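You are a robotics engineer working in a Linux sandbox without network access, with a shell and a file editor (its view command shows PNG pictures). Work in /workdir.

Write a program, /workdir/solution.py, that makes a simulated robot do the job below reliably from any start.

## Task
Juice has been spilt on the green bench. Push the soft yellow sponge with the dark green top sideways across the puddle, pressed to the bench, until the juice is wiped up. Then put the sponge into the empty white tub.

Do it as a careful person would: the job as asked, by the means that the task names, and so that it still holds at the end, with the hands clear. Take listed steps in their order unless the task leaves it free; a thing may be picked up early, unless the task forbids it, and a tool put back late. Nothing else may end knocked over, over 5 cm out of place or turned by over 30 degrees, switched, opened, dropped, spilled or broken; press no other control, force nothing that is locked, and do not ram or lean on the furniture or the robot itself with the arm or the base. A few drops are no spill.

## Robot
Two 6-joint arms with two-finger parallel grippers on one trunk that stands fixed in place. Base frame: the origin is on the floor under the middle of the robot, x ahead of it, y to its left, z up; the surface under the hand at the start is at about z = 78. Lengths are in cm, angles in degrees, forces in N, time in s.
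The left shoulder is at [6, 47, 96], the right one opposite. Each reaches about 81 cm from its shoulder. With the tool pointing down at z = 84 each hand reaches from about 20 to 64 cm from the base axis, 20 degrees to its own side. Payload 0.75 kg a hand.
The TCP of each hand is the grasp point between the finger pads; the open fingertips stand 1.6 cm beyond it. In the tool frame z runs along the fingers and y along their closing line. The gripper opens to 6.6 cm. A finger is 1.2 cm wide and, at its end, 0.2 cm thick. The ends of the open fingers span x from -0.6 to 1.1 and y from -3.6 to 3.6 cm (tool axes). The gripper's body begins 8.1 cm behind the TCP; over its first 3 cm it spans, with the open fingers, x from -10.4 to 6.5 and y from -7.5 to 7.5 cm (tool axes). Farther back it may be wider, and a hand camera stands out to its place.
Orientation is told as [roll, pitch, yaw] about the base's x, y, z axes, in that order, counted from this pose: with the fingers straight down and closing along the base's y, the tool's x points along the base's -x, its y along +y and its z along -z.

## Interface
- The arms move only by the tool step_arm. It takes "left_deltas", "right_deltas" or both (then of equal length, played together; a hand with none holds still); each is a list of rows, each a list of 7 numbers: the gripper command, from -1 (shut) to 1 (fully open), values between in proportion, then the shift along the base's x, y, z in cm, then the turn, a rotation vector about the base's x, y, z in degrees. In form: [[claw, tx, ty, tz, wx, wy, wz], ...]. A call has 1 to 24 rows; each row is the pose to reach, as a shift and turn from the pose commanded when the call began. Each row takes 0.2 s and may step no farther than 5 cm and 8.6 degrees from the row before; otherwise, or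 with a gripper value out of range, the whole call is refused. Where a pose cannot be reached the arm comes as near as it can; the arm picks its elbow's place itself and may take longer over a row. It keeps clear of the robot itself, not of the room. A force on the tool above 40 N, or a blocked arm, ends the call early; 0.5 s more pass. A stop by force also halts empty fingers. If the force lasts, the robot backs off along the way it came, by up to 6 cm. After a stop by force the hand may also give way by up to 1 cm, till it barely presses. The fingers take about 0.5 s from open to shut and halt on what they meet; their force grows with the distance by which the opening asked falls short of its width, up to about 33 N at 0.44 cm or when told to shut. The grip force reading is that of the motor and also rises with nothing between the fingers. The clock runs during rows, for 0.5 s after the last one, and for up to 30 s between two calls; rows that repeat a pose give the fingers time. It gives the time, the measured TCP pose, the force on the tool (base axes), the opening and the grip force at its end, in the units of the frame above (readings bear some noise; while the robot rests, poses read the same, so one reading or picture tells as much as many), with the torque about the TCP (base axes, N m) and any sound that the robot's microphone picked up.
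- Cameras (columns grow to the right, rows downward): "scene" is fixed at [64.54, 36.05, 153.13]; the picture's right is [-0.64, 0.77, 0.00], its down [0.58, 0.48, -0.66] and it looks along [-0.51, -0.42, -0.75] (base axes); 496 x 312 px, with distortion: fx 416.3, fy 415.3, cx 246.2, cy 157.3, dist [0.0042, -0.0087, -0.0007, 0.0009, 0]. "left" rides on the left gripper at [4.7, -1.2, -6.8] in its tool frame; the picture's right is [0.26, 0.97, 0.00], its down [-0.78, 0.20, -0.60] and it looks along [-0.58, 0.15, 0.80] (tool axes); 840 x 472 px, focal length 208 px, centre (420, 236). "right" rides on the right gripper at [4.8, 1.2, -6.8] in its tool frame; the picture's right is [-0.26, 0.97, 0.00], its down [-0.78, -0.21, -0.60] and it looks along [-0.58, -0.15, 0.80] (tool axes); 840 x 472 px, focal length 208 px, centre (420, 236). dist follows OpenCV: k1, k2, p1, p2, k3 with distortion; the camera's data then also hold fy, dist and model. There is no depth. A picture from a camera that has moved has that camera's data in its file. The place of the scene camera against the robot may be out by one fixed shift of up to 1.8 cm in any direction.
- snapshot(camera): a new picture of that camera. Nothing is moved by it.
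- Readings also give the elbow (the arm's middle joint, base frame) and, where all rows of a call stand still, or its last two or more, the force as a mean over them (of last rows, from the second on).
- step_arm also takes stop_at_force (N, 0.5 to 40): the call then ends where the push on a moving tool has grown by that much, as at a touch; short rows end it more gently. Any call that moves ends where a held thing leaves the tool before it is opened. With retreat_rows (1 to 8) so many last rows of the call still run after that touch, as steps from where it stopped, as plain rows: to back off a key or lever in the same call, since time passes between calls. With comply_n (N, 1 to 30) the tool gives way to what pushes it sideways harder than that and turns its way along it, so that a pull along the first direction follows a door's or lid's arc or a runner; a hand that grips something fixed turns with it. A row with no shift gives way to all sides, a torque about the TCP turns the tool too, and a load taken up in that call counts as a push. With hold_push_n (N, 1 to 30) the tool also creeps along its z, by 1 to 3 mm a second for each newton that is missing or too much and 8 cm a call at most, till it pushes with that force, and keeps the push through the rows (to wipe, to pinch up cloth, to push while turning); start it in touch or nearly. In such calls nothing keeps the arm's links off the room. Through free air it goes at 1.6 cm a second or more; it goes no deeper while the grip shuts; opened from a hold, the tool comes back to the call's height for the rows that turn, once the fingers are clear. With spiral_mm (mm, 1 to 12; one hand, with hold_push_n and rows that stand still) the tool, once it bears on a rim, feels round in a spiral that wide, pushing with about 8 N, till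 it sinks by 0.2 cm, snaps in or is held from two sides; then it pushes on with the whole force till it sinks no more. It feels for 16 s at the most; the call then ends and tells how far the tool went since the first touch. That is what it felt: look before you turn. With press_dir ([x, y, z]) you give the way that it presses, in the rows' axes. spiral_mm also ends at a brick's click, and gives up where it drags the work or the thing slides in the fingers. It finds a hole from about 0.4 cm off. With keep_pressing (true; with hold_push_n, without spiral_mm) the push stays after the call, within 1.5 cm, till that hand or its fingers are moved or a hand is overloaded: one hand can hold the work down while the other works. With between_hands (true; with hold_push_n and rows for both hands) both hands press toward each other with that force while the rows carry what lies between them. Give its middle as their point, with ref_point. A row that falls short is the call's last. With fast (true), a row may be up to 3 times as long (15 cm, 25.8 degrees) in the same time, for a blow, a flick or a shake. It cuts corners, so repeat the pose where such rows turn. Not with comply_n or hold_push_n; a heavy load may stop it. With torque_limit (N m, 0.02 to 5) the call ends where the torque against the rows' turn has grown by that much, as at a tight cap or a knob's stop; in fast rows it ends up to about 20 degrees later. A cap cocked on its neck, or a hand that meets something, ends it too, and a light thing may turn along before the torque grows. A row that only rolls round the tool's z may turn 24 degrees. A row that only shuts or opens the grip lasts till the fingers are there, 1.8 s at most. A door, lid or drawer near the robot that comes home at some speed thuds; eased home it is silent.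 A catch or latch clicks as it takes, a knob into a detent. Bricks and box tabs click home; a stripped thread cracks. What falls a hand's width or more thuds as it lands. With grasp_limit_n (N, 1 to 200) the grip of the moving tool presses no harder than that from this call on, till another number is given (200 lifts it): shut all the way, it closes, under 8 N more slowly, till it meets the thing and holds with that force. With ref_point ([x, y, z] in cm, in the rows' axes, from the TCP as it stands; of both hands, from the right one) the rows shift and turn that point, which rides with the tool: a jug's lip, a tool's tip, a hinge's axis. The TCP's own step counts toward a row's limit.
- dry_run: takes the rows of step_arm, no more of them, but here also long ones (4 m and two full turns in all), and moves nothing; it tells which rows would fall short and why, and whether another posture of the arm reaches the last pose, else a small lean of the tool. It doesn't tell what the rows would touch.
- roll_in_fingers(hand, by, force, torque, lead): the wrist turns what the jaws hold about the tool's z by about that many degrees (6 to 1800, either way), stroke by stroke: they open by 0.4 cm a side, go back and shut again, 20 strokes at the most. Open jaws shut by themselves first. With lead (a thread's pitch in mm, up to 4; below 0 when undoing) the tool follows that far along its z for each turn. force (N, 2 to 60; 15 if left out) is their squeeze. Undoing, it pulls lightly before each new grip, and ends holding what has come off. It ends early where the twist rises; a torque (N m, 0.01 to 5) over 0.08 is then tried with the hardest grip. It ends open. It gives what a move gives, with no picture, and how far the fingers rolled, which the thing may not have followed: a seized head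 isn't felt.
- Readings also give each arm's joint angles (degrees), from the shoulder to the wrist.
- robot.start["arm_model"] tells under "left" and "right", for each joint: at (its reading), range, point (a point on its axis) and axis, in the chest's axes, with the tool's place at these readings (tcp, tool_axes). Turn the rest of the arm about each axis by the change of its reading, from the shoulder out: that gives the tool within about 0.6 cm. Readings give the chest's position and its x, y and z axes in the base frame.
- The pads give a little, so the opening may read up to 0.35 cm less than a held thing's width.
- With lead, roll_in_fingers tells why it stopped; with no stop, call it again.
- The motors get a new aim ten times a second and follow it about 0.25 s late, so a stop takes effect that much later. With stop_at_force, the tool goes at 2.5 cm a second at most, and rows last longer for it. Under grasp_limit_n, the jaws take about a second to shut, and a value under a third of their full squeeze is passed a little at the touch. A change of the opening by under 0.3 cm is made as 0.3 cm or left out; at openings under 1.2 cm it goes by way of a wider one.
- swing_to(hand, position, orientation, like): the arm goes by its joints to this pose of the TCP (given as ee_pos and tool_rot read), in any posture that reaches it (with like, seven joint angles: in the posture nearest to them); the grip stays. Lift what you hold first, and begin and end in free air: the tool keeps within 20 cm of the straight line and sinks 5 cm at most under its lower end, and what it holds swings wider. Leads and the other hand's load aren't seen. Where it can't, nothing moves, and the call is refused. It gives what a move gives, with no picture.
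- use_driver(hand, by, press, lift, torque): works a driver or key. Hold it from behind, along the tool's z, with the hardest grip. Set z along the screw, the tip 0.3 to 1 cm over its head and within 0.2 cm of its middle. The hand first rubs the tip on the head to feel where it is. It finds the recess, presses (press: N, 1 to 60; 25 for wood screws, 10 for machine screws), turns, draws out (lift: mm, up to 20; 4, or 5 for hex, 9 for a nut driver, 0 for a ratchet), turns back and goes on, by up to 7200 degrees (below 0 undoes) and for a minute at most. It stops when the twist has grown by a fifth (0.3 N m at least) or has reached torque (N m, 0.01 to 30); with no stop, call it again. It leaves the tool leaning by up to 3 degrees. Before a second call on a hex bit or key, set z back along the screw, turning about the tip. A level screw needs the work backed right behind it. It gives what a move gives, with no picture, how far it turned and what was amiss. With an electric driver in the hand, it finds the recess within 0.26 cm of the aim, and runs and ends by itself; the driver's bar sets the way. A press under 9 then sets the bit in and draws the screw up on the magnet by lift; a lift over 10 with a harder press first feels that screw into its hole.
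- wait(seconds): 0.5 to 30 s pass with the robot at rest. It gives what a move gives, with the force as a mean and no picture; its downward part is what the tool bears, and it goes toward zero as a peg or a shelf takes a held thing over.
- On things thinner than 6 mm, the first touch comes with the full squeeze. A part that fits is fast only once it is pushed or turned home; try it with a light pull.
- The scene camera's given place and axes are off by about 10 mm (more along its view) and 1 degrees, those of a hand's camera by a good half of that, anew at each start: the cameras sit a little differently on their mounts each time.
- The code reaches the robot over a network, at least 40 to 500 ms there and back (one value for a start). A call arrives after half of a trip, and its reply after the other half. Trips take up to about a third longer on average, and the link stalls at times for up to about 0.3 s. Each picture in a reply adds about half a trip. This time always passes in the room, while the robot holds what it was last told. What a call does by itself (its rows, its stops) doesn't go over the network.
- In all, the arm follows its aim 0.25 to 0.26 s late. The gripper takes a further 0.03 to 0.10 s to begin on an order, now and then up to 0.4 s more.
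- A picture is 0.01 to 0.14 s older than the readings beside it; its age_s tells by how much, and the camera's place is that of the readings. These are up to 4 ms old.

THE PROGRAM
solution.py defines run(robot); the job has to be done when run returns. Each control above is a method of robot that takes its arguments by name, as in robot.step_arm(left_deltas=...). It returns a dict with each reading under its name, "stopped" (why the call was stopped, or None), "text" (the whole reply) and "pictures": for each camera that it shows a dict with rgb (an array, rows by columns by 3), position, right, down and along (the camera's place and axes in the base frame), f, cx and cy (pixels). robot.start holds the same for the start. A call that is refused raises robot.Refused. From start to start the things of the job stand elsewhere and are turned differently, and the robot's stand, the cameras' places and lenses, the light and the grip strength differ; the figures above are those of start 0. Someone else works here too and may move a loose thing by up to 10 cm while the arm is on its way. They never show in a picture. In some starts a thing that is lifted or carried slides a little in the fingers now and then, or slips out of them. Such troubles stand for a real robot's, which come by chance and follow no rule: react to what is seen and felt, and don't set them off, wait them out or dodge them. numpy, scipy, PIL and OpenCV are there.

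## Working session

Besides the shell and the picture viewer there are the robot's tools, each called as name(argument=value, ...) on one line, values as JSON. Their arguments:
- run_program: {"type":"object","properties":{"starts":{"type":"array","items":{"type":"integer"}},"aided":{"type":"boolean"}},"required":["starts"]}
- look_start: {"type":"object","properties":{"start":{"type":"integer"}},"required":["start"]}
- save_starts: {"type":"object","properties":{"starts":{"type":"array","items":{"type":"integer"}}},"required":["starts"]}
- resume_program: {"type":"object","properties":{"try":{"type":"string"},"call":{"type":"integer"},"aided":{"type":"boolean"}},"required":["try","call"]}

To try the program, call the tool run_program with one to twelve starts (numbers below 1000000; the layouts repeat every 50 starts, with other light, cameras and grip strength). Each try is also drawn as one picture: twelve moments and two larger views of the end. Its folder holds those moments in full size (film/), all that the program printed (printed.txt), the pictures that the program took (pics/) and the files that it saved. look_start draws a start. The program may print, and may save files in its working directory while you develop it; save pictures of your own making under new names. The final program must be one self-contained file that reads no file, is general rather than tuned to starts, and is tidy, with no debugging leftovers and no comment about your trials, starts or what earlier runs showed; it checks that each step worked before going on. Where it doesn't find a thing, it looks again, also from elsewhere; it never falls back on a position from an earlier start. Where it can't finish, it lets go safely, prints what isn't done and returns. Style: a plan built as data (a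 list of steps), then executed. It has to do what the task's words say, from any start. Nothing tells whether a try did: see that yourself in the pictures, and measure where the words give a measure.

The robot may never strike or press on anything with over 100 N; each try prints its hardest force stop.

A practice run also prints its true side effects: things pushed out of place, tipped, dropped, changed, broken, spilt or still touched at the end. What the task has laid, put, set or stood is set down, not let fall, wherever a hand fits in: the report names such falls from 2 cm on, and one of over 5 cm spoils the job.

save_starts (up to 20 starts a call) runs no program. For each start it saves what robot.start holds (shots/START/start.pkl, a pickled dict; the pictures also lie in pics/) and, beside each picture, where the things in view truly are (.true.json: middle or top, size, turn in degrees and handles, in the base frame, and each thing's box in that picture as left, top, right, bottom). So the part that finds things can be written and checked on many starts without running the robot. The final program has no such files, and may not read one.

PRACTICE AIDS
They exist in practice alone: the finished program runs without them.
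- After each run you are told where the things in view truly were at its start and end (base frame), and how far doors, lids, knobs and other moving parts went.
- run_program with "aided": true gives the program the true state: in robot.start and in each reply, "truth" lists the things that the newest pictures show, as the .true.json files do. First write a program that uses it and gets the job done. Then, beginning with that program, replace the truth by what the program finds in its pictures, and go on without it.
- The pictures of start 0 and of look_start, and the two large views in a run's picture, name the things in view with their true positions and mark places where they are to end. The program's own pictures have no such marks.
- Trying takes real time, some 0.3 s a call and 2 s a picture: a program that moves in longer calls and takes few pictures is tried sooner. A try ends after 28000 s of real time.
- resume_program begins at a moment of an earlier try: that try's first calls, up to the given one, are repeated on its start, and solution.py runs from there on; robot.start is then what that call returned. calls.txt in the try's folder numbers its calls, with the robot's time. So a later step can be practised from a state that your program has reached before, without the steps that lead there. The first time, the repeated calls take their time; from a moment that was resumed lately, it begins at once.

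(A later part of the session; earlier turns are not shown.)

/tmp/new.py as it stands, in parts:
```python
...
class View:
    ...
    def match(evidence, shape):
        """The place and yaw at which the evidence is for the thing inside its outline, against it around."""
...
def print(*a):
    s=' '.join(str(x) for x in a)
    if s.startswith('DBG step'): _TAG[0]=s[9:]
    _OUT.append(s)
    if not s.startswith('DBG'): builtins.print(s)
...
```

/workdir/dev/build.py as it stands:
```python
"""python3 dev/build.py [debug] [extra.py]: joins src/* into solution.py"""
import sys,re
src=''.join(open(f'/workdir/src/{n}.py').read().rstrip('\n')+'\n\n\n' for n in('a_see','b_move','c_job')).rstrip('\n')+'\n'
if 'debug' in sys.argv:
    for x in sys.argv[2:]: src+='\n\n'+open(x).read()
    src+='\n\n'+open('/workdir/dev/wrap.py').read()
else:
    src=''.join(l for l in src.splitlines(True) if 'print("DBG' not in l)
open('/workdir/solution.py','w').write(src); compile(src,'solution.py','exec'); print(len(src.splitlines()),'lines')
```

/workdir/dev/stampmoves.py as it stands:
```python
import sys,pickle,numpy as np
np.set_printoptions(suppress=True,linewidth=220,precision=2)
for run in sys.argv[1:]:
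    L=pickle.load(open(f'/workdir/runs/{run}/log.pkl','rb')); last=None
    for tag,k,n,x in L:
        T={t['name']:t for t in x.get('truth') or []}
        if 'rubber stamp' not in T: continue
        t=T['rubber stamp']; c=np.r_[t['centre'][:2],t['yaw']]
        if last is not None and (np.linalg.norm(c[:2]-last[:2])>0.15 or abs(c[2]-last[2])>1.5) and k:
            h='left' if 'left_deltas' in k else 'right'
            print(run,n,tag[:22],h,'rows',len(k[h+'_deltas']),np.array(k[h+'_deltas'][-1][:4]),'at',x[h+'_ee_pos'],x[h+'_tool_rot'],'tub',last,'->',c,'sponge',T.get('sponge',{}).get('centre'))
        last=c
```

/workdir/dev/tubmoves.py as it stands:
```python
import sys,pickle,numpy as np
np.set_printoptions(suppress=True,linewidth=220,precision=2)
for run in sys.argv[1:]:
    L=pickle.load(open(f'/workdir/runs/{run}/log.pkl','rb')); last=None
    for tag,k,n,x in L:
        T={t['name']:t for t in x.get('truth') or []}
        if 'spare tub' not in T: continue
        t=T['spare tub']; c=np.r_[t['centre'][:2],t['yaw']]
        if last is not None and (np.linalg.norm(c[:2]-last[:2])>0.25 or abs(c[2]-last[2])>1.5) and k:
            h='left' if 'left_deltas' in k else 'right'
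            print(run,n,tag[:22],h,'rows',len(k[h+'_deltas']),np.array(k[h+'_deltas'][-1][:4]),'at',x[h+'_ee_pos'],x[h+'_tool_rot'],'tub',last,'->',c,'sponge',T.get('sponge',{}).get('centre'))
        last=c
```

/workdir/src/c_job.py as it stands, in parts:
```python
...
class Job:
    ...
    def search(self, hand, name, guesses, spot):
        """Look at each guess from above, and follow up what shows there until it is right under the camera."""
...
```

run_program(starts=[46,50,53,54,56,58,60,65,66])

```text
start 46: the program ran to its end; ended at 133 s after 105 calls; force stops 0; side effects: none; picture: runs/038_start46/film.png
truly, at the start (base frame, cm): sponge middle [36.8, -22.3, 79.6]; spare tub middle [30.6, 12.0, 80.7], turned -76.0 degrees; rubber stamp middle [54.0, -15.0, 81.9], turned -90.0 degrees; ink pad middle [54.6, -29.0, 78.9], turned 90.0 degrees; ink pad lid middle [62.0, -29.0, 79.5], turned to 180.0 degrees (shut 0.0, open 180.0); white paper scrap middle [59.5, 14.5, 78.1], its own corners [[63.5, 13.6, 78.0], [61.4, 18.1, 78.0], [55.5, 15.4, 78.0], [57.6, 10.9, 78.0]], 100% lying open; hinge lug middle [59.0, 23.1, 79.8], turned 178.0 degrees; hinge lug middle [58.1, 27.4, 80.3], turned -43.0 degrees
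truly, at the end (base frame, cm): sponge middle [31.7, 12.0, 80.0]; spare tub middle [31.4, 12.9, 80.7], turned -73.0 degrees; hinge lug middle [56.0, 39.8, 78.9], turned -92.0 degrees; ink pad middle [54.6, -29.0, 78.9], turned 90.0 degrees; hinge lug middle [58.1, 27.4, 80.3], turned -43.0 degrees; turquoise parts tub middle [59.7, 30.8, 81.7], turned 82.0 degrees; hinge lug middle [58.4, 26.5, 79.4], turned 1.0 degrees; hinge lug middle [59.1, 35.8, 79.8], turned -39.0 degrees; hinge lug middle [58.4, 30.8, 79.2], turned -86.0 degrees; hinge lug middle [58.9, 27.6, 78.6], turned 169.0 degrees; hinge lug middle [58.8, 29.7, 79.6], turned -165.0 degrees; hinge lug middle [59.4, 30.1, 79.2], turned -164.0 degrees; rubber stamp middle [54.0, -15.0, 81.9], turned -90.0 degrees; hinge lug middle [59.7, 24.7, 79.8], turned 20.0 degrees; hinge lug middle [59.0, 23.1, 79.8], turned 178.0 degrees; hinge lug middle [60.0, 34.4, 79.4], turned -65.0 degrees
truly, parts that move: ink pad lid turns from 0 (shut) to 180 (open) degrees: 180 at the start, 180 to 180 on the way, 180 at the end
FAULT wedge_blind
FAULT skew -2.4360227039646674
The juice is wiped up and the sponge is in the tub.

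start 50: the program ran to its end; ended at 185 s after 135 calls; force stops 0; side effects: none; picture: runs/038_start50/film.png
truly, at the start (base frame, cm): sponge middle [36.5, -14.4, 79.6]; spare tub middle [35.2, 17.9, 80.7], turned 39.0 degrees; hinge lug middle [57.9, 18.1, 79.2], turned -18.0 degrees; hinge lug middle [59.0, 17.7, 79.5], turned 93.0 degrees; hinge lug middle [58.1, 22.5, 80.3], turned -43.0 degrees; hinge lug middle [58.4, 21.6, 79.4], turned 1.0 degrees; hinge lug middle [59.0, 18.2, 79.8], turned 178.0 degrees; hinge lug middle [59.6, 19.8, 79.8], turned 20.0 degrees; turquoise parts tub middle [59.7, 25.8, 81.7], turned 82.0 degrees; hinge lug middle [60.5, 17.3, 79.7], turned 99.0 degrees; hinge lug middle [58.9, 22.6, 78.6], turned 169.0 degrees; white paper scrap middle [59.5, 9.5, 78.1], its own corners [[63.5, 8.6, 78.0], [61.4, 13.2, 78.0], [55.5, 10.4, 78.0], [57.6, 5.9, 78.0]], 100% lying open; rubber stamp middle [54.0, -20.0, 81.9], turned -90.0 degrees; hinge lug middle [58.8, 24.7, 79.6], turned -165.0 degrees; hinge lug middle [58.4, 25.8, 79.2], turned -86.0 degrees; hinge lug middle [59.4, 25.1, 79.2], turned -164.0 degrees
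truly, at the end (base frame, cm): sponge middle [41.8, 23.4, 80.0]; spare tub middle [41.0, 22.7, 80.7], turned 39.0 degrees; hinge lug middle [56.5, 28.0, 78.6], turned 100.0 degrees; hinge lug middle [56.8, 25.2, 78.5], turned -178.0 degrees; turquoise parts tub middle [59.7, 25.8, 81.7], turned 82.0 degrees; hinge lug middle [55.7, 22.9, 79.2], turned 125.0 degrees; hinge lug middle [58.1, 22.5, 80.3], turned -43.0 degrees; hinge lug middle [58.4, 25.8, 79.2], turned -86.0 degrees; hinge lug middle [55.8, 20.7, 79.2], turned 178.0 degrees; hinge lug middle [59.4, 25.1, 79.2], turned -164.0 degrees; hinge lug middle [58.8, 24.7, 79.6], turned -165.0 degrees; hinge lug middle [58.4, 21.6, 79.4], turned 1.0 degrees; hinge lug middle [58.9, 22.6, 78.6], turned 169.0 degrees; hinge lug middle [57.9, 18.1, 79.2], turned -18.0 degrees; hinge lug middle [62.2, 27.6, 79.3], turned -129.0 degrees; hinge lug middle [59.6, 19.8, 79.8], turned 20.0 degrees
truly, parts that move: ink pad lid turns from 0 (shut) to 180 (open) degrees: 180 at the start, 180 to 180 on the way, 180 at the end
FAULT slip_wipe
Could not wipe the juice up: the sponge is not in the right hand.
The juice is wiped up and the sponge is in the tub.

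start 53: the program ran to its end; ended at 165 s after 131 calls; force stops 0; side effects: none; picture: runs/038_start53/film.png
truly, at the start (base frame, cm): sponge middle [32.5, -23.6, 79.6]; spare tub middle [35.2, 18.0, 80.7], turned 163.0 degrees; hinge lug middle [54.2, 19.3, 79.8], turned 56.0 degrees; rubber stamp middle [54.0, -20.0, 81.9], turned -90.0 degrees; hinge lug middle [54.2, 21.0, 79.4], turned -39.0 degrees; hinge lug middle [54.8, 25.5, 79.2], turned 116.0 degrees; hinge lug middle [55.8, 20.7, 79.2], turned 178.0 degrees; hinge lug middle [55.7, 22.9, 79.2], turned 125.0 degrees; hinge lug middle [55.8, 26.1, 80.1], turned -62.0 degrees; hinge lug middle [57.9, 18.1, 79.2], turned -18.0 degrees; hinge lug middle [54.7, 27.3, 78.6], turned -112.0 degrees; hinge lug middle [59.0, 17.7, 79.5], turned 93.0 degrees; hinge lug middle [58.1, 22.4, 80.3], turned -43.0 degrees; hinge lug middle [58.4, 21.5, 79.4], turned 1.0 degrees; hinge lug middle [59.0, 18.1, 79.8], turned 178.0 degrees; hinge lug middle [56.8, 25.2, 78.5], turned -178.0 degrees
truly, at the end (base frame, cm): sponge middle [36.0, 18.0, 80.0]; spare tub middle [35.2, 18.0, 80.7], turned 163.0 degrees; ink pad middle [54.6, -34.0, 78.9], turned 90.0 degrees; rubber stamp middle [54.0, -20.0, 81.9], turned -90.0 degrees; hinge lug middle [54.2, 30.0, 79.7], turned 165.0 degrees; hinge lug middle [54.7, 27.3, 78.6], turned -112.0 degrees; hinge lug middle [54.8, 25.5, 79.2], turned 116.0 degrees; hinge lug middle [55.8, 26.1, 80.1], turned -62.0 degrees; hinge lug middle [56.0, 29.5, 80.0], turned 118.0 degrees; hinge lug middle [55.6, 31.7, 79.9], turned -76.0 degrees; hinge lug middle [56.0, 34.8, 78.9], turned -92.0 degrees; hinge lug middle [54.2, 21.0, 79.4], turned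 -39.0 degrees; hinge lug middle [54.2, 19.3, 79.8], turned 56.0 degrees; hinge lug middle [56.5, 28.0, 78.6], turned 100.0 degrees; hinge lug middle [56.4, 30.0, 79.2], turned -140.0 degrees; hinge lug middle [55.7, 22.9, 79.2], turned 125.0 degrees
truly, parts that move: ink pad lid turns from 0 (shut) to 180 (open) degrees: 180 at the start, 180 to 180 on the way, 180 at the end
FAULT slip_tub
Could not put the sponge into the tub: the sponge is not in the left hand.
The juice is wiped up and the sponge is in the tub.

start 54: the program ran to its end; ended at 151 s after 101 calls; force stops 0; side effects: none; picture: runs/038_start54/film.png
truly, at the start (base frame, cm): sponge middle [34.2, -20.3, 79.6]; spare tub middle [37.4, 18.7, 80.7], turned -129.0 degrees; rubber stamp middle [54.0, -20.0, 81.9], turned -90.0 degrees; ink pad middle [54.6, -34.0, 78.9], turned 90.0 degrees
truly, at the end (base frame, cm): sponge middle [38.9, 29.9, 80.0]; spare tub middle [38.3, 28.7, 80.7], turned -127.0 degrees; hinge lug middle [56.8, 25.2, 78.5], turned -178.0 degrees; rubber stamp middle [54.0, -20.0, 81.9], turned -90.0 degrees; turquoise parts tub middle [59.7, 25.8, 81.7], turned 82.0 degrees; ink pad middle [54.6, -34.0, 78.9], turned 90.0 degrees; hinge lug middle [59.0, 30.8, 79.8], turned -39.0 degrees; hinge lug middle [58.5, 33.6, 78.5], turned -130.0 degrees; hinge lug middle [58.1, 22.5, 80.3], turned -43.0 degrees; hinge lug middle [58.4, 25.8, 79.2], turned -86.0 degrees; hinge lug middle [59.4, 25.1, 79.2], turned -164.0 degrees; hinge lug middle [60.0, 29.4, 79.4], turned -65.0 degrees; hinge lug middle [58.4, 21.6, 79.4], turned 1.0 degrees; hinge lug middle [58.8, 24.7, 79.6], turned -165.0 degrees; hinge lug middle [58.9, 22.6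, 78.6], turned 169.0 degrees; hinge lug middle [60.1, 31.3, 79.2], turned -72.0 degrees
truly, parts that move: ink pad lid turns from 0 (shut) to 180 (open) degrees: 180 at the start, 180 to 180 on the way, 180 at the end
FAULT tub_fwd
The juice is wiped up and the sponge is in the tub.

start 56: the program ran to its end; ended at 137 s after 107 calls; force stops 0; side effects: none; picture: runs/038_start56/film.png
truly, at the start (base frame, cm): sponge middle [31.4, -21.3, 79.6]; spare tub middle [35.5, 15.6, 80.7], turned -93.0 degrees; rubber stamp middle [54.0, -25.0, 81.9], turned -90.0 degrees; hinge lug middle [58.1, 17.4, 80.3], turned -43.0 degrees; hinge lug middle [58.4, 16.5, 79.4], turned 1.0 degrees; hinge lug middle [59.0, 13.1, 79.8], turned 178.0 degrees; white paper scrap middle [59.5, 4.5, 78.1], its own corners [[63.5, 3.6, 78.0], [61.4, 8.1, 78.0], [55.5, 5.4, 78.0], [57.6, 0.9, 78.0]], 100% lying open; hinge lug middle [59.7, 14.7, 79.8], turned 20.0 degrees; hinge lug middle [58.9, 17.6, 78.6], turned 169.0 degrees; turquoise parts tub middle [59.7, 20.8, 81.7], turned 82.0 degrees; hinge lug middle [58.8, 19.7, 79.6], turned -165.0 degrees
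truly, at the end (base frame, cm): sponge middle [35.4, 14.9, 80.0]; spare tub middle [35.5, 15.6, 80.7], turned -93.0 degrees; rubber stamp middle [54.0, -25.0, 81.9], turned -90.0 degrees; hinge lug middle [56.0, 24.5, 80.0], turned 118.0 degrees; ink pad middle [54.6, -39.0, 78.9], turned 90.0 degrees; turquoise parts tub middle [59.7, 20.8, 81.7], turned 82.0 degrees; hinge lug middle [60.6, 29.2, 79.8], turned -125.0 degrees; hinge lug middle [58.4, 16.5, 79.4], turned 1.0 degrees; hinge lug middle [57.9, 13.1, 79.2], turned -18.0 degrees; hinge lug middle [59.7, 44.6, 79.3], turned 98.0 degrees; hinge lug middle [59.7, 14.7, 79.8], turned 20.0 degrees; ink pad lid middle [62.0, -39.0, 79.5], turned to 180.0 degrees (shut 0.0, open 180.0); hinge lug middle [63.1, 40.8, 79.2], turned 4.0 degrees; hinge lug middle [60.9, 41.8, 79.0], turned 142.0 degrees; hinge lug middle [59.0, 13.1, 79.8], turned 178.0 degrees; hinge lug middle [63.4, 42.4, 80.4], turned 72.0 degrees
truly, parts that move: ink pad lid turns from 0 (shut) to 180 (open) degrees: 180 at the start, 180 to 180 on the way, 180 at the end
FAULT tub_side
The juice is wiped up and the sponge is in the tub.

start 58: the program ran to its end; ended at 135 s after 104 calls; force stops 0; side effects: none; picture: runs/038_start58/film.png
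truly, at the start (base frame, cm): sponge middle [38.9, -12.7, 79.6]; spare tub middle [36.9, 13.3, 80.7], turned -144.0 degrees; hinge lug middle [59.2, 16.0, 79.4], turned -39.0 degrees; hinge lug middle [59.8, 20.5, 79.2], turned 116.0 degrees; rubber stamp middle [59.0, -25.0, 81.9], turned -90.0 degrees; hinge lug middle [60.8, 21.1, 80.1], turned -62.0 degrees; hinge lug middle [59.7, 22.3, 78.6], turned -112.0 degrees; hinge lug middle [60.7, 17.9, 79.2], turned 125.0 degrees; hinge lug middle [59.2, 25.0, 79.7], turned 165.0 degrees; hinge lug middle [61.0, 24.5, 80.0], turned 118.0 degrees; hinge lug middle [63.1, 17.4, 80.3], turned -43.0 degrees; hinge lug middle [61.8, 20.2, 78.5], turned -178.0 degrees; hinge lug middle [63.4, 16.5, 79.4], turned 1.0 degrees; hinge lug middle [61.5, 23.0, 78.6], turned 100.0 degrees; hinge lug middle [60.6, 26.7, 79.9], turned -76.0 degrees; turquoise parts tub middle [64.7, 20.8, 81.7], turned 82.0 degrees
truly, at the end (base frame, cm): sponge middle [37.1, 13.9, 80.0]; spare tub middle [36.9, 13.3, 80.7], turned -145.0 degrees; rubber stamp middle [59.0, -25.0, 81.9], turned -90.0 degrees; hinge lug middle [59.2, 25.0, 79.7], turned 165.0 degrees; hinge lug middle [61.0, 29.8, 78.9], turned -92.0 degrees; hinge lug middle [59.7, 22.3, 78.6], turned -112.0 degrees; hinge lug middle [60.6, 26.7, 79.9], turned -76.0 degrees; hinge lug middle [61.0, 24.5, 80.0], turned 118.0 degrees; hinge lug middle [60.8, 21.1, 80.1], turned -62.0 degrees; hinge lug middle [59.8, 20.5, 79.2], turned 116.0 degrees; ink pad middle [59.6, -39.0, 78.9], turned 90.0 degrees; hinge lug middle [61.4, 25.0, 79.2], turned -140.0 degrees; hinge lug middle [61.5, 23.0, 78.6], turned 100.0 degrees; hinge lug middle [59.2, 16.0, 79.4], turned -39.0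 degrees; hinge lug middle [63.6, 28.5, 78.5], turned -130.0 degrees; hinge lug middle [64.1, 25.8, 79.8], turned -39.0 degrees
truly, parts that move: ink pad lid turns from 0 (shut) to 180 (open) degrees: 180 at the start, 180 to 180 on the way, 180 at the end
FAULT sponge_off
The juice is wiped up and the sponge is in the tub.

start 60: the program ran to its end; ended at 280 s after 157 calls; force stops 0; side effects: none; picture: runs/038_start60/film.png
truly, at the start (base frame, cm): sponge middle [33.9, -17.8, 79.6]; spare tub middle [35.9, 17.0, 80.7], turned 47.0 degrees; rubber stamp middle [54.0, -25.0, 81.9], turned -90.0 degrees; ink pad middle [54.6, -39.0, 78.9], turned 90.0 degrees; hinge lug middle [54.8, 20.5, 79.2], turned 116.0 degrees; hinge lug middle [55.8, 21.1, 80.1], turned -62.0 degrees; hinge lug middle [58.1, 17.4, 80.3], turned -43.0 degrees; hinge lug middle [56.0, 24.5, 80.0], turned 118.0 degrees; ink pad lid middle [62.0, -39.0, 79.5], turned to 180.0 degrees (shut 0.0, open 180.0); hinge lug middle [59.0, 12.7, 79.5], turned 93.0 degrees; hinge lug middle [56.8, 20.2, 78.5], turned -178.0 degrees; hinge lug middle [56.5, 23.0, 78.6], turned 100.0 degrees; hinge lug middle [59.0, 13.1, 79.8], turned 178.0 degrees; hinge lug middle [59.7, 14.7, 79.8], turned 20.0 degrees; turquoise parts tub middle [59.7, 20.8, 81.7], turned 82.0 degrees; hinge lug middle [58.9, 17.6, 78.6], turned 169.0 degrees
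truly, at the end (base frame, cm): sponge middle [35.7, 16.4, 80.0]; spare tub middle [35.9, 17.0, 80.7], turned 47.0 degrees; rubber stamp middle [54.0, -25.0, 81.9], turned -90.0 degrees; hinge lug middle [56.0, 24.5, 80.0], turned 118.0 degrees; hinge lug middle [56.5, 23.0, 78.6], turned 100.0 degrees; ink pad middle [54.6, -39.0, 78.9], turned 90.0 degrees; hinge lug middle [58.6, 28.5, 78.5], turned -130.0 degrees; hinge lug middle [59.1, 25.8, 79.8], turned -39.0 degrees; turquoise parts tub middle [59.7, 20.8, 81.7], turned 82.0 degrees; hinge lug middle [58.4, 20.8, 79.2], turned -86.0 degrees; hinge lug middle [60.0, 24.4, 79.4], turned -65.0 degrees; hinge lug middle [58.1, 17.4, 80.3], turned -43.0 degrees; hinge lug middle [60.1, 26.3, 79.2], turned -72.0 degrees; hinge lug middle [60.6, 29.2, 79.8], turned -125.0 degrees; hinge lug middle [60.7, 27.4, 79.7], turned 171.0 degrees; hinge lug middle [59.4, 20.1, 79.2], turned -164.0 degrees
truly, parts that move: ink pad lid turns from 0 (shut) to 180 (open) degrees: 180 at the start, 180 to 180 on the way, 180 at the end
FAULT slip_relay
Could not set the sponge down: the sponge is not in the right hand.
The juice is wiped up and the sponge is in the tub.

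start 65: the program ran to its end; ended at 211 s after 140 calls; force stops 0; side effects: none; picture: runs/038_start65/film.png
truly, at the start (base frame, cm): sponge middle [32.2, -15.9, 79.6]; spare tub middle [31.7, 14.6, 80.7], turned -67.0 degrees; hinge lug middle [54.2, 19.3, 79.8], turned 56.0 degrees; hinge lug middle [54.2, 21.0, 79.4], turned -39.0 degrees; hinge lug middle [54.8, 25.5, 79.2], turned 116.0 degrees; hinge lug middle [55.8, 26.1, 80.1], turned -62.0 degrees; hinge lug middle [55.7, 22.9, 79.2], turned 125.0 degrees; hinge lug middle [55.8, 20.7, 79.2], turned 178.0 degrees; hinge lug middle [54.7, 27.3, 78.6], turned -112.0 degrees; hinge lug middle [58.1, 22.4, 80.3], turned -43.0 degrees; hinge lug middle [54.2, 30.0, 79.7], turned 165.0 degrees; hinge lug middle [57.9, 18.1, 79.2], turned -18.0 degrees; hinge lug middle [56.0, 29.5, 80.0], turned 118.0 degrees; hinge lug middle [56.8, 25.2, 78.5], turned -178.0 degrees; hinge lug middle [58.4, 21.5, 79.4], turned 1.0 degrees; hinge lug middle [59.0, 17.7, 79.5], turned 93.0 degrees
truly, at the end (base frame, cm): sponge middle [32.1, 13.8, 80.0]; spare tub middle [31.7, 14.6, 80.7], turned -67.0 degrees; hinge lug middle [54.2, 30.0, 79.7], turned 165.0 degrees; hinge lug middle [54.7, 27.3, 78.6], turned -112.0 degrees; hinge lug middle [54.8, 25.5, 79.2], turned 116.0 degrees; hinge lug middle [55.8, 26.1, 80.1], turned -62.0 degrees; hinge lug middle [56.0, 29.5, 80.0], turned 118.0 degrees; hinge lug middle [56.0, 34.8, 78.9], turned -92.0 degrees; hinge lug middle [55.6, 31.7, 79.9], turned -76.0 degrees; hinge lug middle [54.2, 21.0, 79.4], turned -39.0 degrees; hinge lug middle [54.2, 19.3, 79.8], turned 56.0 degrees; rubber stamp middle [54.0, -20.0, 81.9], turned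 -90.0 degrees; hinge lug middle [56.5, 28.0, 78.6], turned 100.0 degrees; ink pad middle [54.6, -34.0, 78.9], turned 90.0 degrees; hinge lug middle [56.4, 30.0, 79.2], turned -140.0 degrees; hinge lug middle [55.7, 22.9, 79.2], turned 125.0 degrees
truly, parts that move: ink pad lid turns from 0 (shut) to 180 (open) degrees: 180 at the start, 180 to 180 on the way, 180 at the end
FAULT poor_wipe
Could not check that the bench is dry: some juice is left.
The juice is wiped up and the sponge is in the tub.

start 66: the program ran to its end; ended at 223 s after 138 calls; force stops 0; side effects: none; picture: runs/038_start66/film.png
truly, at the start (base frame, cm): sponge middle [37.2, -24.1, 79.6]; spare tub middle [32.1, 16.6, 80.7], turned -55.0 degrees; hinge lug middle [54.2, 14.4, 79.8], turned 56.0 degrees; hinge lug middle [54.4, 13.1, 78.6], turned 59.0 degrees; hinge lug middle [54.2, 16.0, 79.4], turned -39.0 degrees; hinge lug middle [54.8, 20.5, 79.2], turned 116.0 degrees; hinge lug middle [55.8, 21.1, 80.1], turned -62.0 degrees; hinge lug middle [55.7, 17.9, 79.2], turned 125.0 degrees; hinge lug middle [55.8, 15.7, 79.2], turned 178.0 degrees; hinge lug middle [57.9, 13.1, 79.2], turned -18.0 degrees; hinge lug middle [58.1, 17.5, 80.3], turned -43.0 degrees; hinge lug middle [58.4, 16.6, 79.4], turned 1.0 degrees; hinge lug middle [59.0, 12.7, 79.5], turned 93.0 degrees; hinge lug middle [59.0, 13.2, 79.8], turned 178.0 degrees; hinge lug middle [59.7, 14.8, 79.8], turned 20.0 degrees; turquoise parts tub middle [59.7, 20.8, 81.7], turned 82.0 degrees
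truly, at the end (base frame, cm): sponge middle [37.3, 19.0, 80.0]; spare tub middle [36.7, 19.4, 80.7], turned -56.0 degrees; rubber stamp middle [54.0, -25.0, 81.9], turned -90.0 degrees; ink pad middle [54.6, -39.0, 78.9], turned 90.0 degrees; hinge lug middle [55.8, 21.1, 80.1], turned -62.0 degrees; hinge lug middle [54.8, 20.5, 79.2], turned 116.0 degrees; hinge lug middle [54.2, 16.0, 79.4], turned -39.0 degrees; hinge lug middle [54.2, 14.4, 79.8], turned 56.0 degrees; turquoise parts tub middle [59.7, 20.8, 81.7], turned 82.0 degrees; hinge lug middle [55.7, 17.9, 79.2], turned 125.0 degrees; hinge lug middle [58.4, 20.8, 79.2], turned -86.0 degrees; hinge lug middle [58.1, 17.5, 80.3], turned -43.0 degrees; hinge lug middle [59.4, 20.1, 79.2], turned -164.0 degrees; hinge lug middle [54.4, 13.1, 78.6], turned 59.0 degrees; hinge lug middle [55.8, 15.7, 79.2], turned 178.0 degrees; ink pad lid middle [62.0, -39.0, 79.5], turned to 180.0 degrees (shut 0.0, open 180.0)
truly, parts that move: ink pad lid turns from 0 (shut) to 180 (open) degrees: 180 at the start, 180 to 180 on the way, 180 at the end
FAULT slip_tub2
Could not put the sponge into the tub: the sponge is not in the left hand.
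The juice is wiped up and the sponge is in the tub.
```

```bash
cd /workdir && mkdir -p dev/keep/src_v6 && cp src/*.py dev/keep/src_v6/ && python3 dev/tubmoves.py 038; python3 dev/stampmoves.py 038; python3 dev/dry27.py 038; cat dev/dry27.py | head -30; python3 - <<'E'
import glob,re
for f in sorted(glob.glob('/workdir/runs/038*/trace.txt')):
    lines=[l for l in open(f) if re.match(r'\s+#\d+ t',l)]
    s=''
    for l in lines:
        P=' P ' in l; st='held thing' in l
        if P:
            m=re.search(r'stopped in row (\d+)',l)
            s+=('['+m.group(1)+']') if st else 'p'
        elif st: s+='X'
        else: s+='.' if not s.endswith('.') else ''
    print(f.split('/')[3],s, [l.strip() for l in open(f) if 'DBG left' in l])
E
```

```text
import pickle,glob,cv2,numpy as np,sys
ims=[]
for r in sorted(glob.glob('/workdir/runs/%s*'%sys.argv[1])):
    L=pickle.load(open(r+'/log.pkl','rb')); first=None
    for tag,k,n,x in L[1:]:
        if k is None and 'right' in x['pictures']:
            im=cv2.imdecode(x['pictures']['right']['rgb'],1)
            if tag.startswith('find the juice'): first=im
            if tag.startswith('check that the bench'):
                for c in (first,im):
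                    c=cv2.resize(c[20:220,280:580],(480,320)).copy(); cv2.putText(c,r.split('/')[-1],(3,16),0,0.6,(255,255,0),1); ims.append(c)
while len(ims)%4: ims.append(np.zeros_like(ims[0]))
cv2.imwrite('/workdir/dev/m0.png',np.vstack([np.hstack(ims[k:k+4]) for k in range(0,len(ims),4)])[...,::-1])
038_start46 .X.ppppppp.pp.X. ['DBG left []']
038_start50 .XX.X.ppppppp.X. ['DBG left []']
038_start53 .X.pppppppp.X.X. ['DBG left []']
038_start54 .X.ppppp[18].p.X. ['DBG left []']
038_start56 .X.ppppp[13].p.XX.X.X. ['DBG left []']
038_start58 .ppppp[14].p. ['DBG left []']
038_start60 .XX.ppppp[19]X.p.ppppp[11]XXX.p. ['DBG left []']
038_start65 .ppp.ppppppp. ['DBG left [(array([46. , -1.3]), 20.51)]', 'DBG left []']
038_start66 .X.ppppppp.X. ['DBG left []']Traceback (most recent call last):
  File "/workdir/dev/tubmoves.py", line 4, in <module>
    L=pickle.load(open(f'/workdir/runs/{run}/log.pkl','rb')); last=None
                  ~~~~^^^^^^^^^^^^^^^^^^^^^^^^^^^^^^^^^^^^^
FileNotFoundError: [Errno 2] No such file or directory: '/workdir/runs/038/log.pkl'
Traceback (most recent call last):
  File "/workdir/dev/stampmoves.py", line 4, in <module>
    L=pickle.load(open(f'/workdir/runs/{run}/log.pkl','rb')); last=None
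                  ~~~~^^^^^^^^^^^^^^^^^^^^^^^^^^^^^^^^^^^^^
FileNotFoundError: [Errno 2] No such file or directory: '/workdir/runs/038/log.pkl'
```

```bash
cd /workdir && cat dev/tubmoves.py; python3 dev/tubmoves.py 038_start46 038_start50 038_start54 038_start66 2>&1 | tail -30; grep -n "Could not\|DBG step\|stopped" runs/038_start60/trace.txt | cut -c1-190 | head -70
```

```text
import sys,pickle,numpy as np
np.set_printoptions(suppress=True,linewidth=220,precision=2)
for run in sys.argv[1:]:
    L=pickle.load(open(f'/workdir/runs/{run}/log.pkl','rb')); last=None
    for tag,k,n,x in L:
        T={t['name']:t for t in x.get('truth') or []}
        if 'spare tub' not in T: continue
        t=T['spare tub']; c=np.r_[t['centre'][:2],t['yaw']]
        if last is not None and (np.linalg.norm(c[:2]-last[:2])>0.25 or abs(c[2]-last[2])>1.5) and k:
            h='left' if 'left_deltas' in k else 'right'
            print(run,n,tag[:22],h,'rows',len(k[h+'_deltas']),np.array(k[h+'_deltas'][-1][:4]),'at',x[h+'_ee_pos'],x[h+'_tool_rot'],'tub',last,'->',c,'sponge',T.get('sponge',{}).get('centre'))
        last=c
2:DBG step gauge the right hand on the sponge
7:DBG step clear the right hand
9:DBG step find the tub
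14:DBG step clear the left hand
16:DBG step look for free bench
21:DBG step find the juice
26:DBG step find the sponge
30:DBG step take the sponge
48:  #31 t47.4 r n3 d[0. 0. 0.] -> [33.85, -17.1, 80.6] rot [-1.4, 1.4, -19.4] F [-1.7, -0.1, -0.2] w 5.66 g 2.4  stopped in row 1 (right hand): the held thing left the tool; the commanded p
49:  #32 t49.4 r n2 d[0. 0. 0.] -> [33.86, -17.11, 80.63] rot [-1.4, 1.4, -19.4] F [-1.4, -1.0, -0.4] w 4.06 g 6.3  stopped in row 2 (right hand): the held thing left the tool; the commanded
52:DBG step wipe the juice up
72:  #47 t81.5 r n19 d[-12.39   7.21   0.07] -> [42.14, -7.76, 79.66] rot [-1.1, 1.6, 43.1] F [9.1, 12.8, 2.8] w 4.06 g 5.7 P stopped in row 19 (right hand): the held thing left the tool; th
73:  #48 t84.7 r n8 d[-3.08  3.31 -1.5 ] -> [40.84, -5.65, 79.63] rot [-0.3, 0.7, 43.2] F [4.5, 4.7, 2.8] w 3.87 g 6.9  stopped in row 8 (right hand): the held thing left the tool; the comma
78:DBG step see which hand is to take over
81:DBG step set the sponge down
89:Could not set the sponge down: the sponge is not in the right hand.
96:DBG step find the sponge
103:DBG step take the sponge
121:DBG step wipe the juice up
141:  #96 t173.0 r n19 d[-12.76   7.7    0.06] -> [47.9, -13.2, 79.69] rot [-1.3, 0.8, 42.6] F [-3.7, -1.3, 2.3] w 4.10 g 5.6 P stopped in row 11 (right hand): the held thing left the tool; 
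142:  #97 t174.6 r n18 d[-8.8   8.78 -1.5 ] -> [48.1, -13.05, 79.76] rot [-1.2, 0.2, 43.2] F [1.8, 1.7, 0.9] w 3.93 g 6.3  stopped in row 2 (right hand): the held thing left the tool; the co
143:  #98 t178.0 r n18 d[-9.    8.63 -1.57] -> [45.56, -10.25, 79.69] rot [-0.9, 0.0, 43.8] F [8.1, 4.0, 2.8] w 3.95 g 6.2  stopped in row 9 (right hand): the held thing left the tool; the c
144:  #99 t181.0 r n13 d[-6.46  5.83 -1.5 ] -> [43.72, -8.35, 79.69] rot [-0.9, -0.2, 44.1] F [6.0, 4.9, 3.4] w 3.29 g 10.5  stopped in row 7 (right hand): the held thing left the tool; the 
149:DBG step see which hand is to take over
152:DBG step set the sponge down
167:DBG step check that the bench is dry
172:DBG step choose the hand for the tub
175:DBG step clear the other hand
177:DBG step look into the tub
183:DBG step find the sponge again
187:DBG step take the sponge up
204:DBG step put the sponge into the tub
225:DBG step check that the sponge is in the tub
231:DBG step withdraw
```

View /workdir/dev/m0.png

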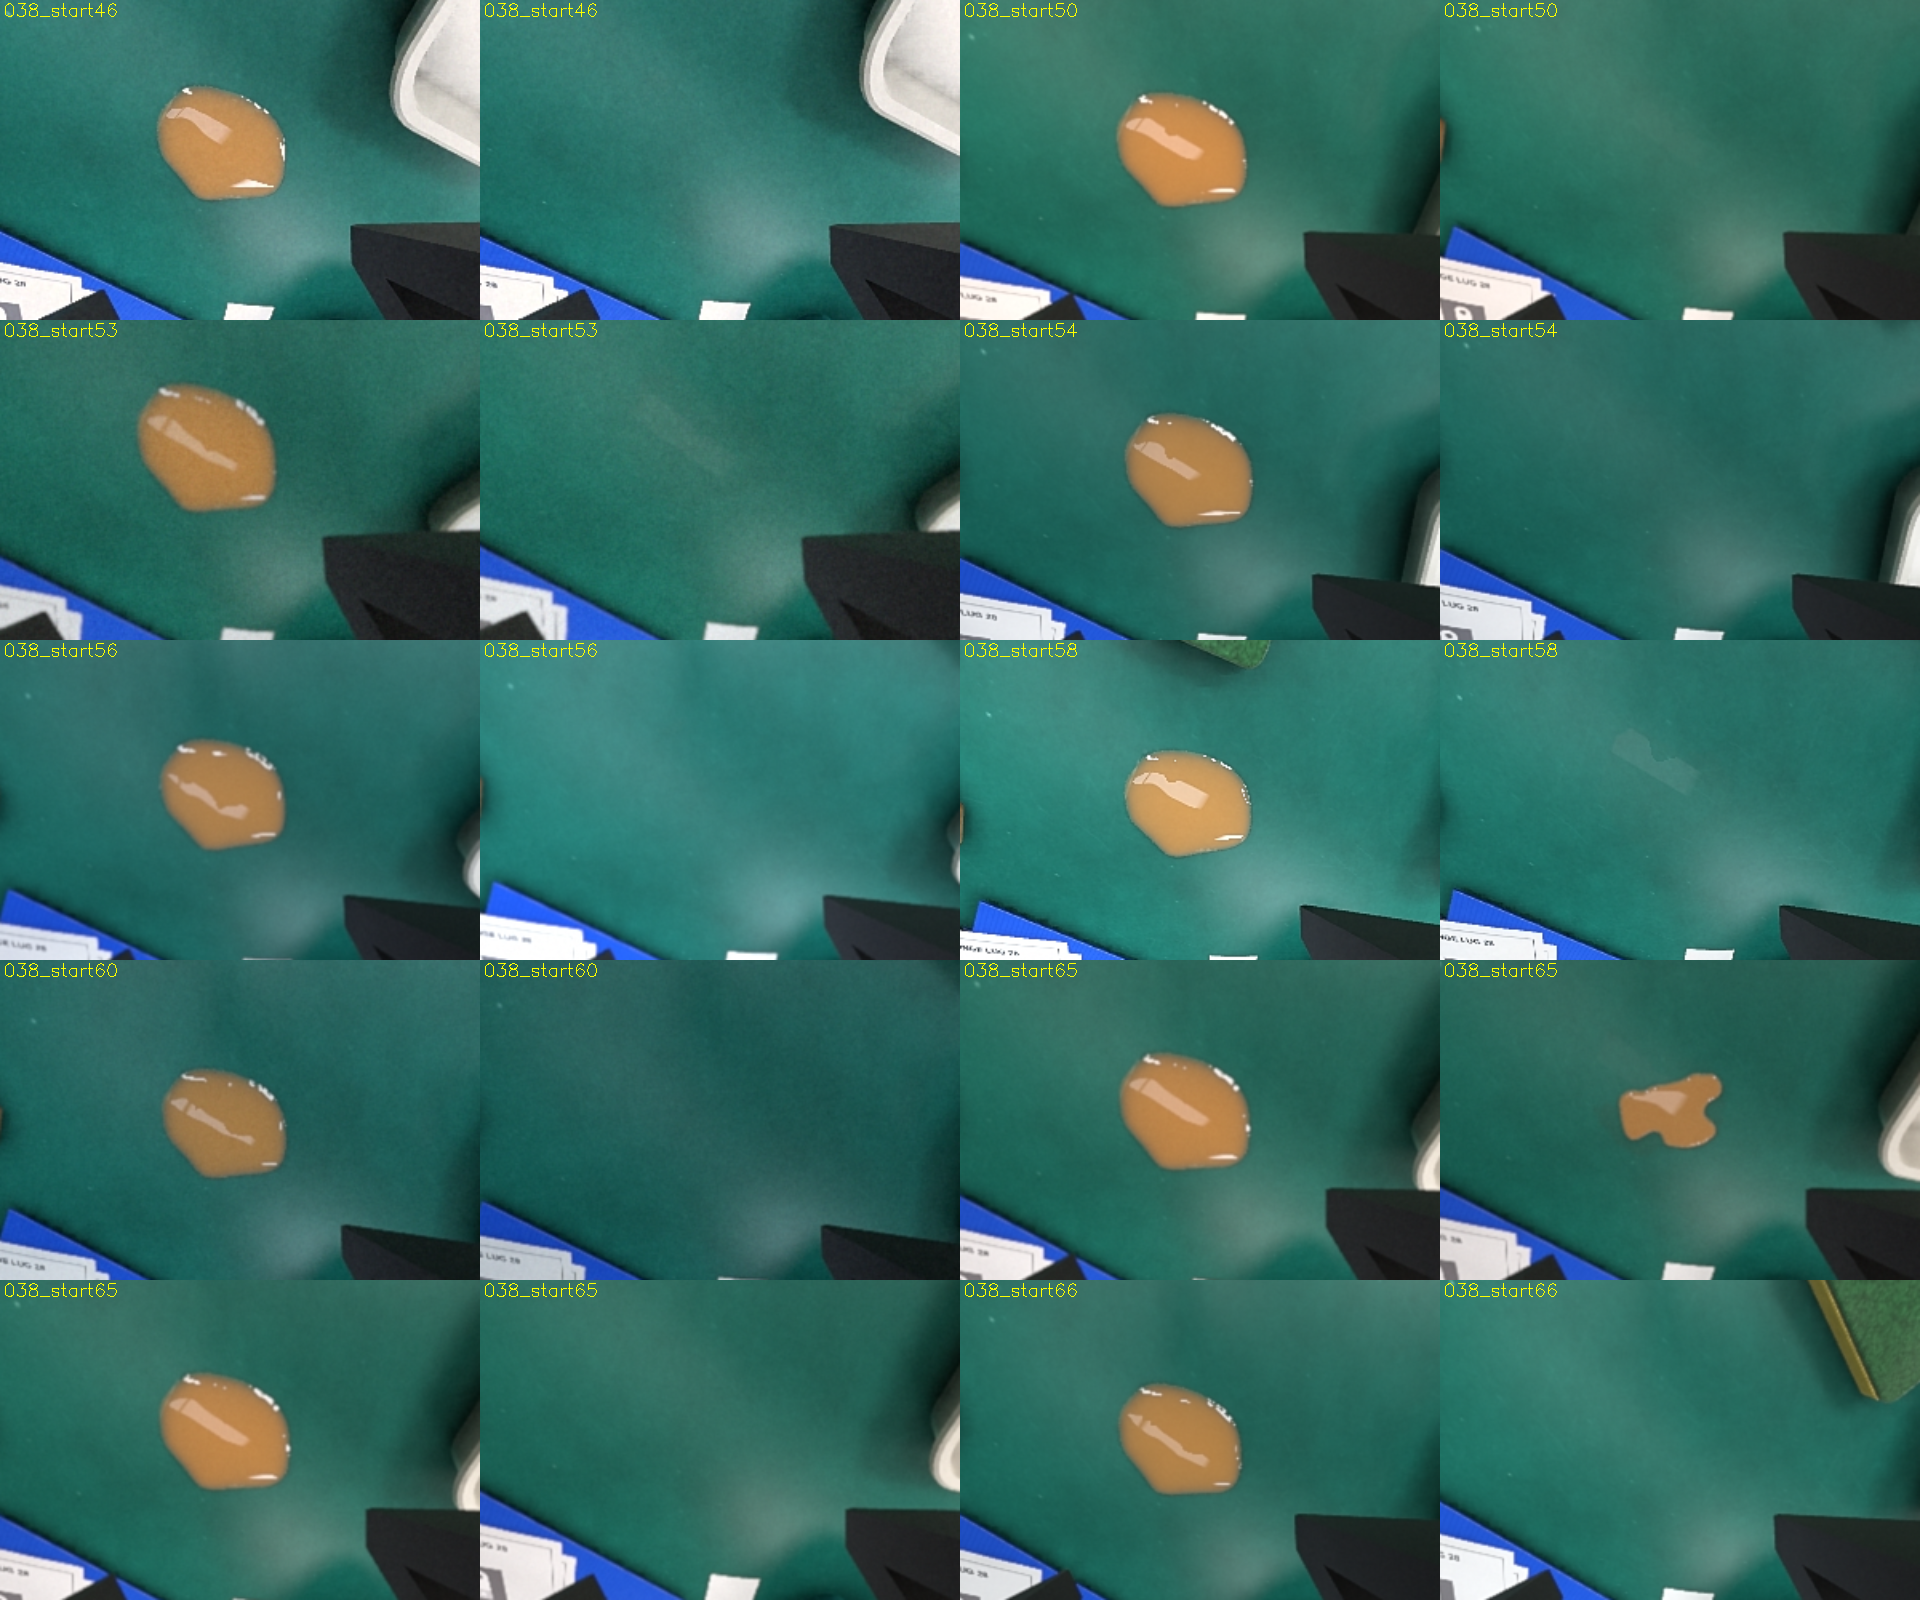

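```bash
cd /workdir && python3 dev/build.py && awk 'length>120' solution.py | wc -l; grep -c DBG solution.py; python3 -m pyflakes solution.py 2>/dev/null; cp solution.py dev/keep/v6_clean.py; ls runs | sed 's/.*start//' | sort -n | uniq | tr '\n' ' '; ls shots | sort -n | tr '\n' ' '
```

```text
1135 lines
0
0
0 1 2 3 5 6 7 9 11 12 13 14 18 20 21 22 23 24 25 26 27 28 29 30 31 32 33 34 35 36 37 38 39 40 41 42 43 44 45 46 47 48 49 50 52 53 54 56 57 58 59 60 61 62 64 65 66 67 69 75 76 77 85 103 110 115 116 0 1 2 3 4 5 6 7 8 9 10 11 12 13 14 15 16 17 18 19 
```

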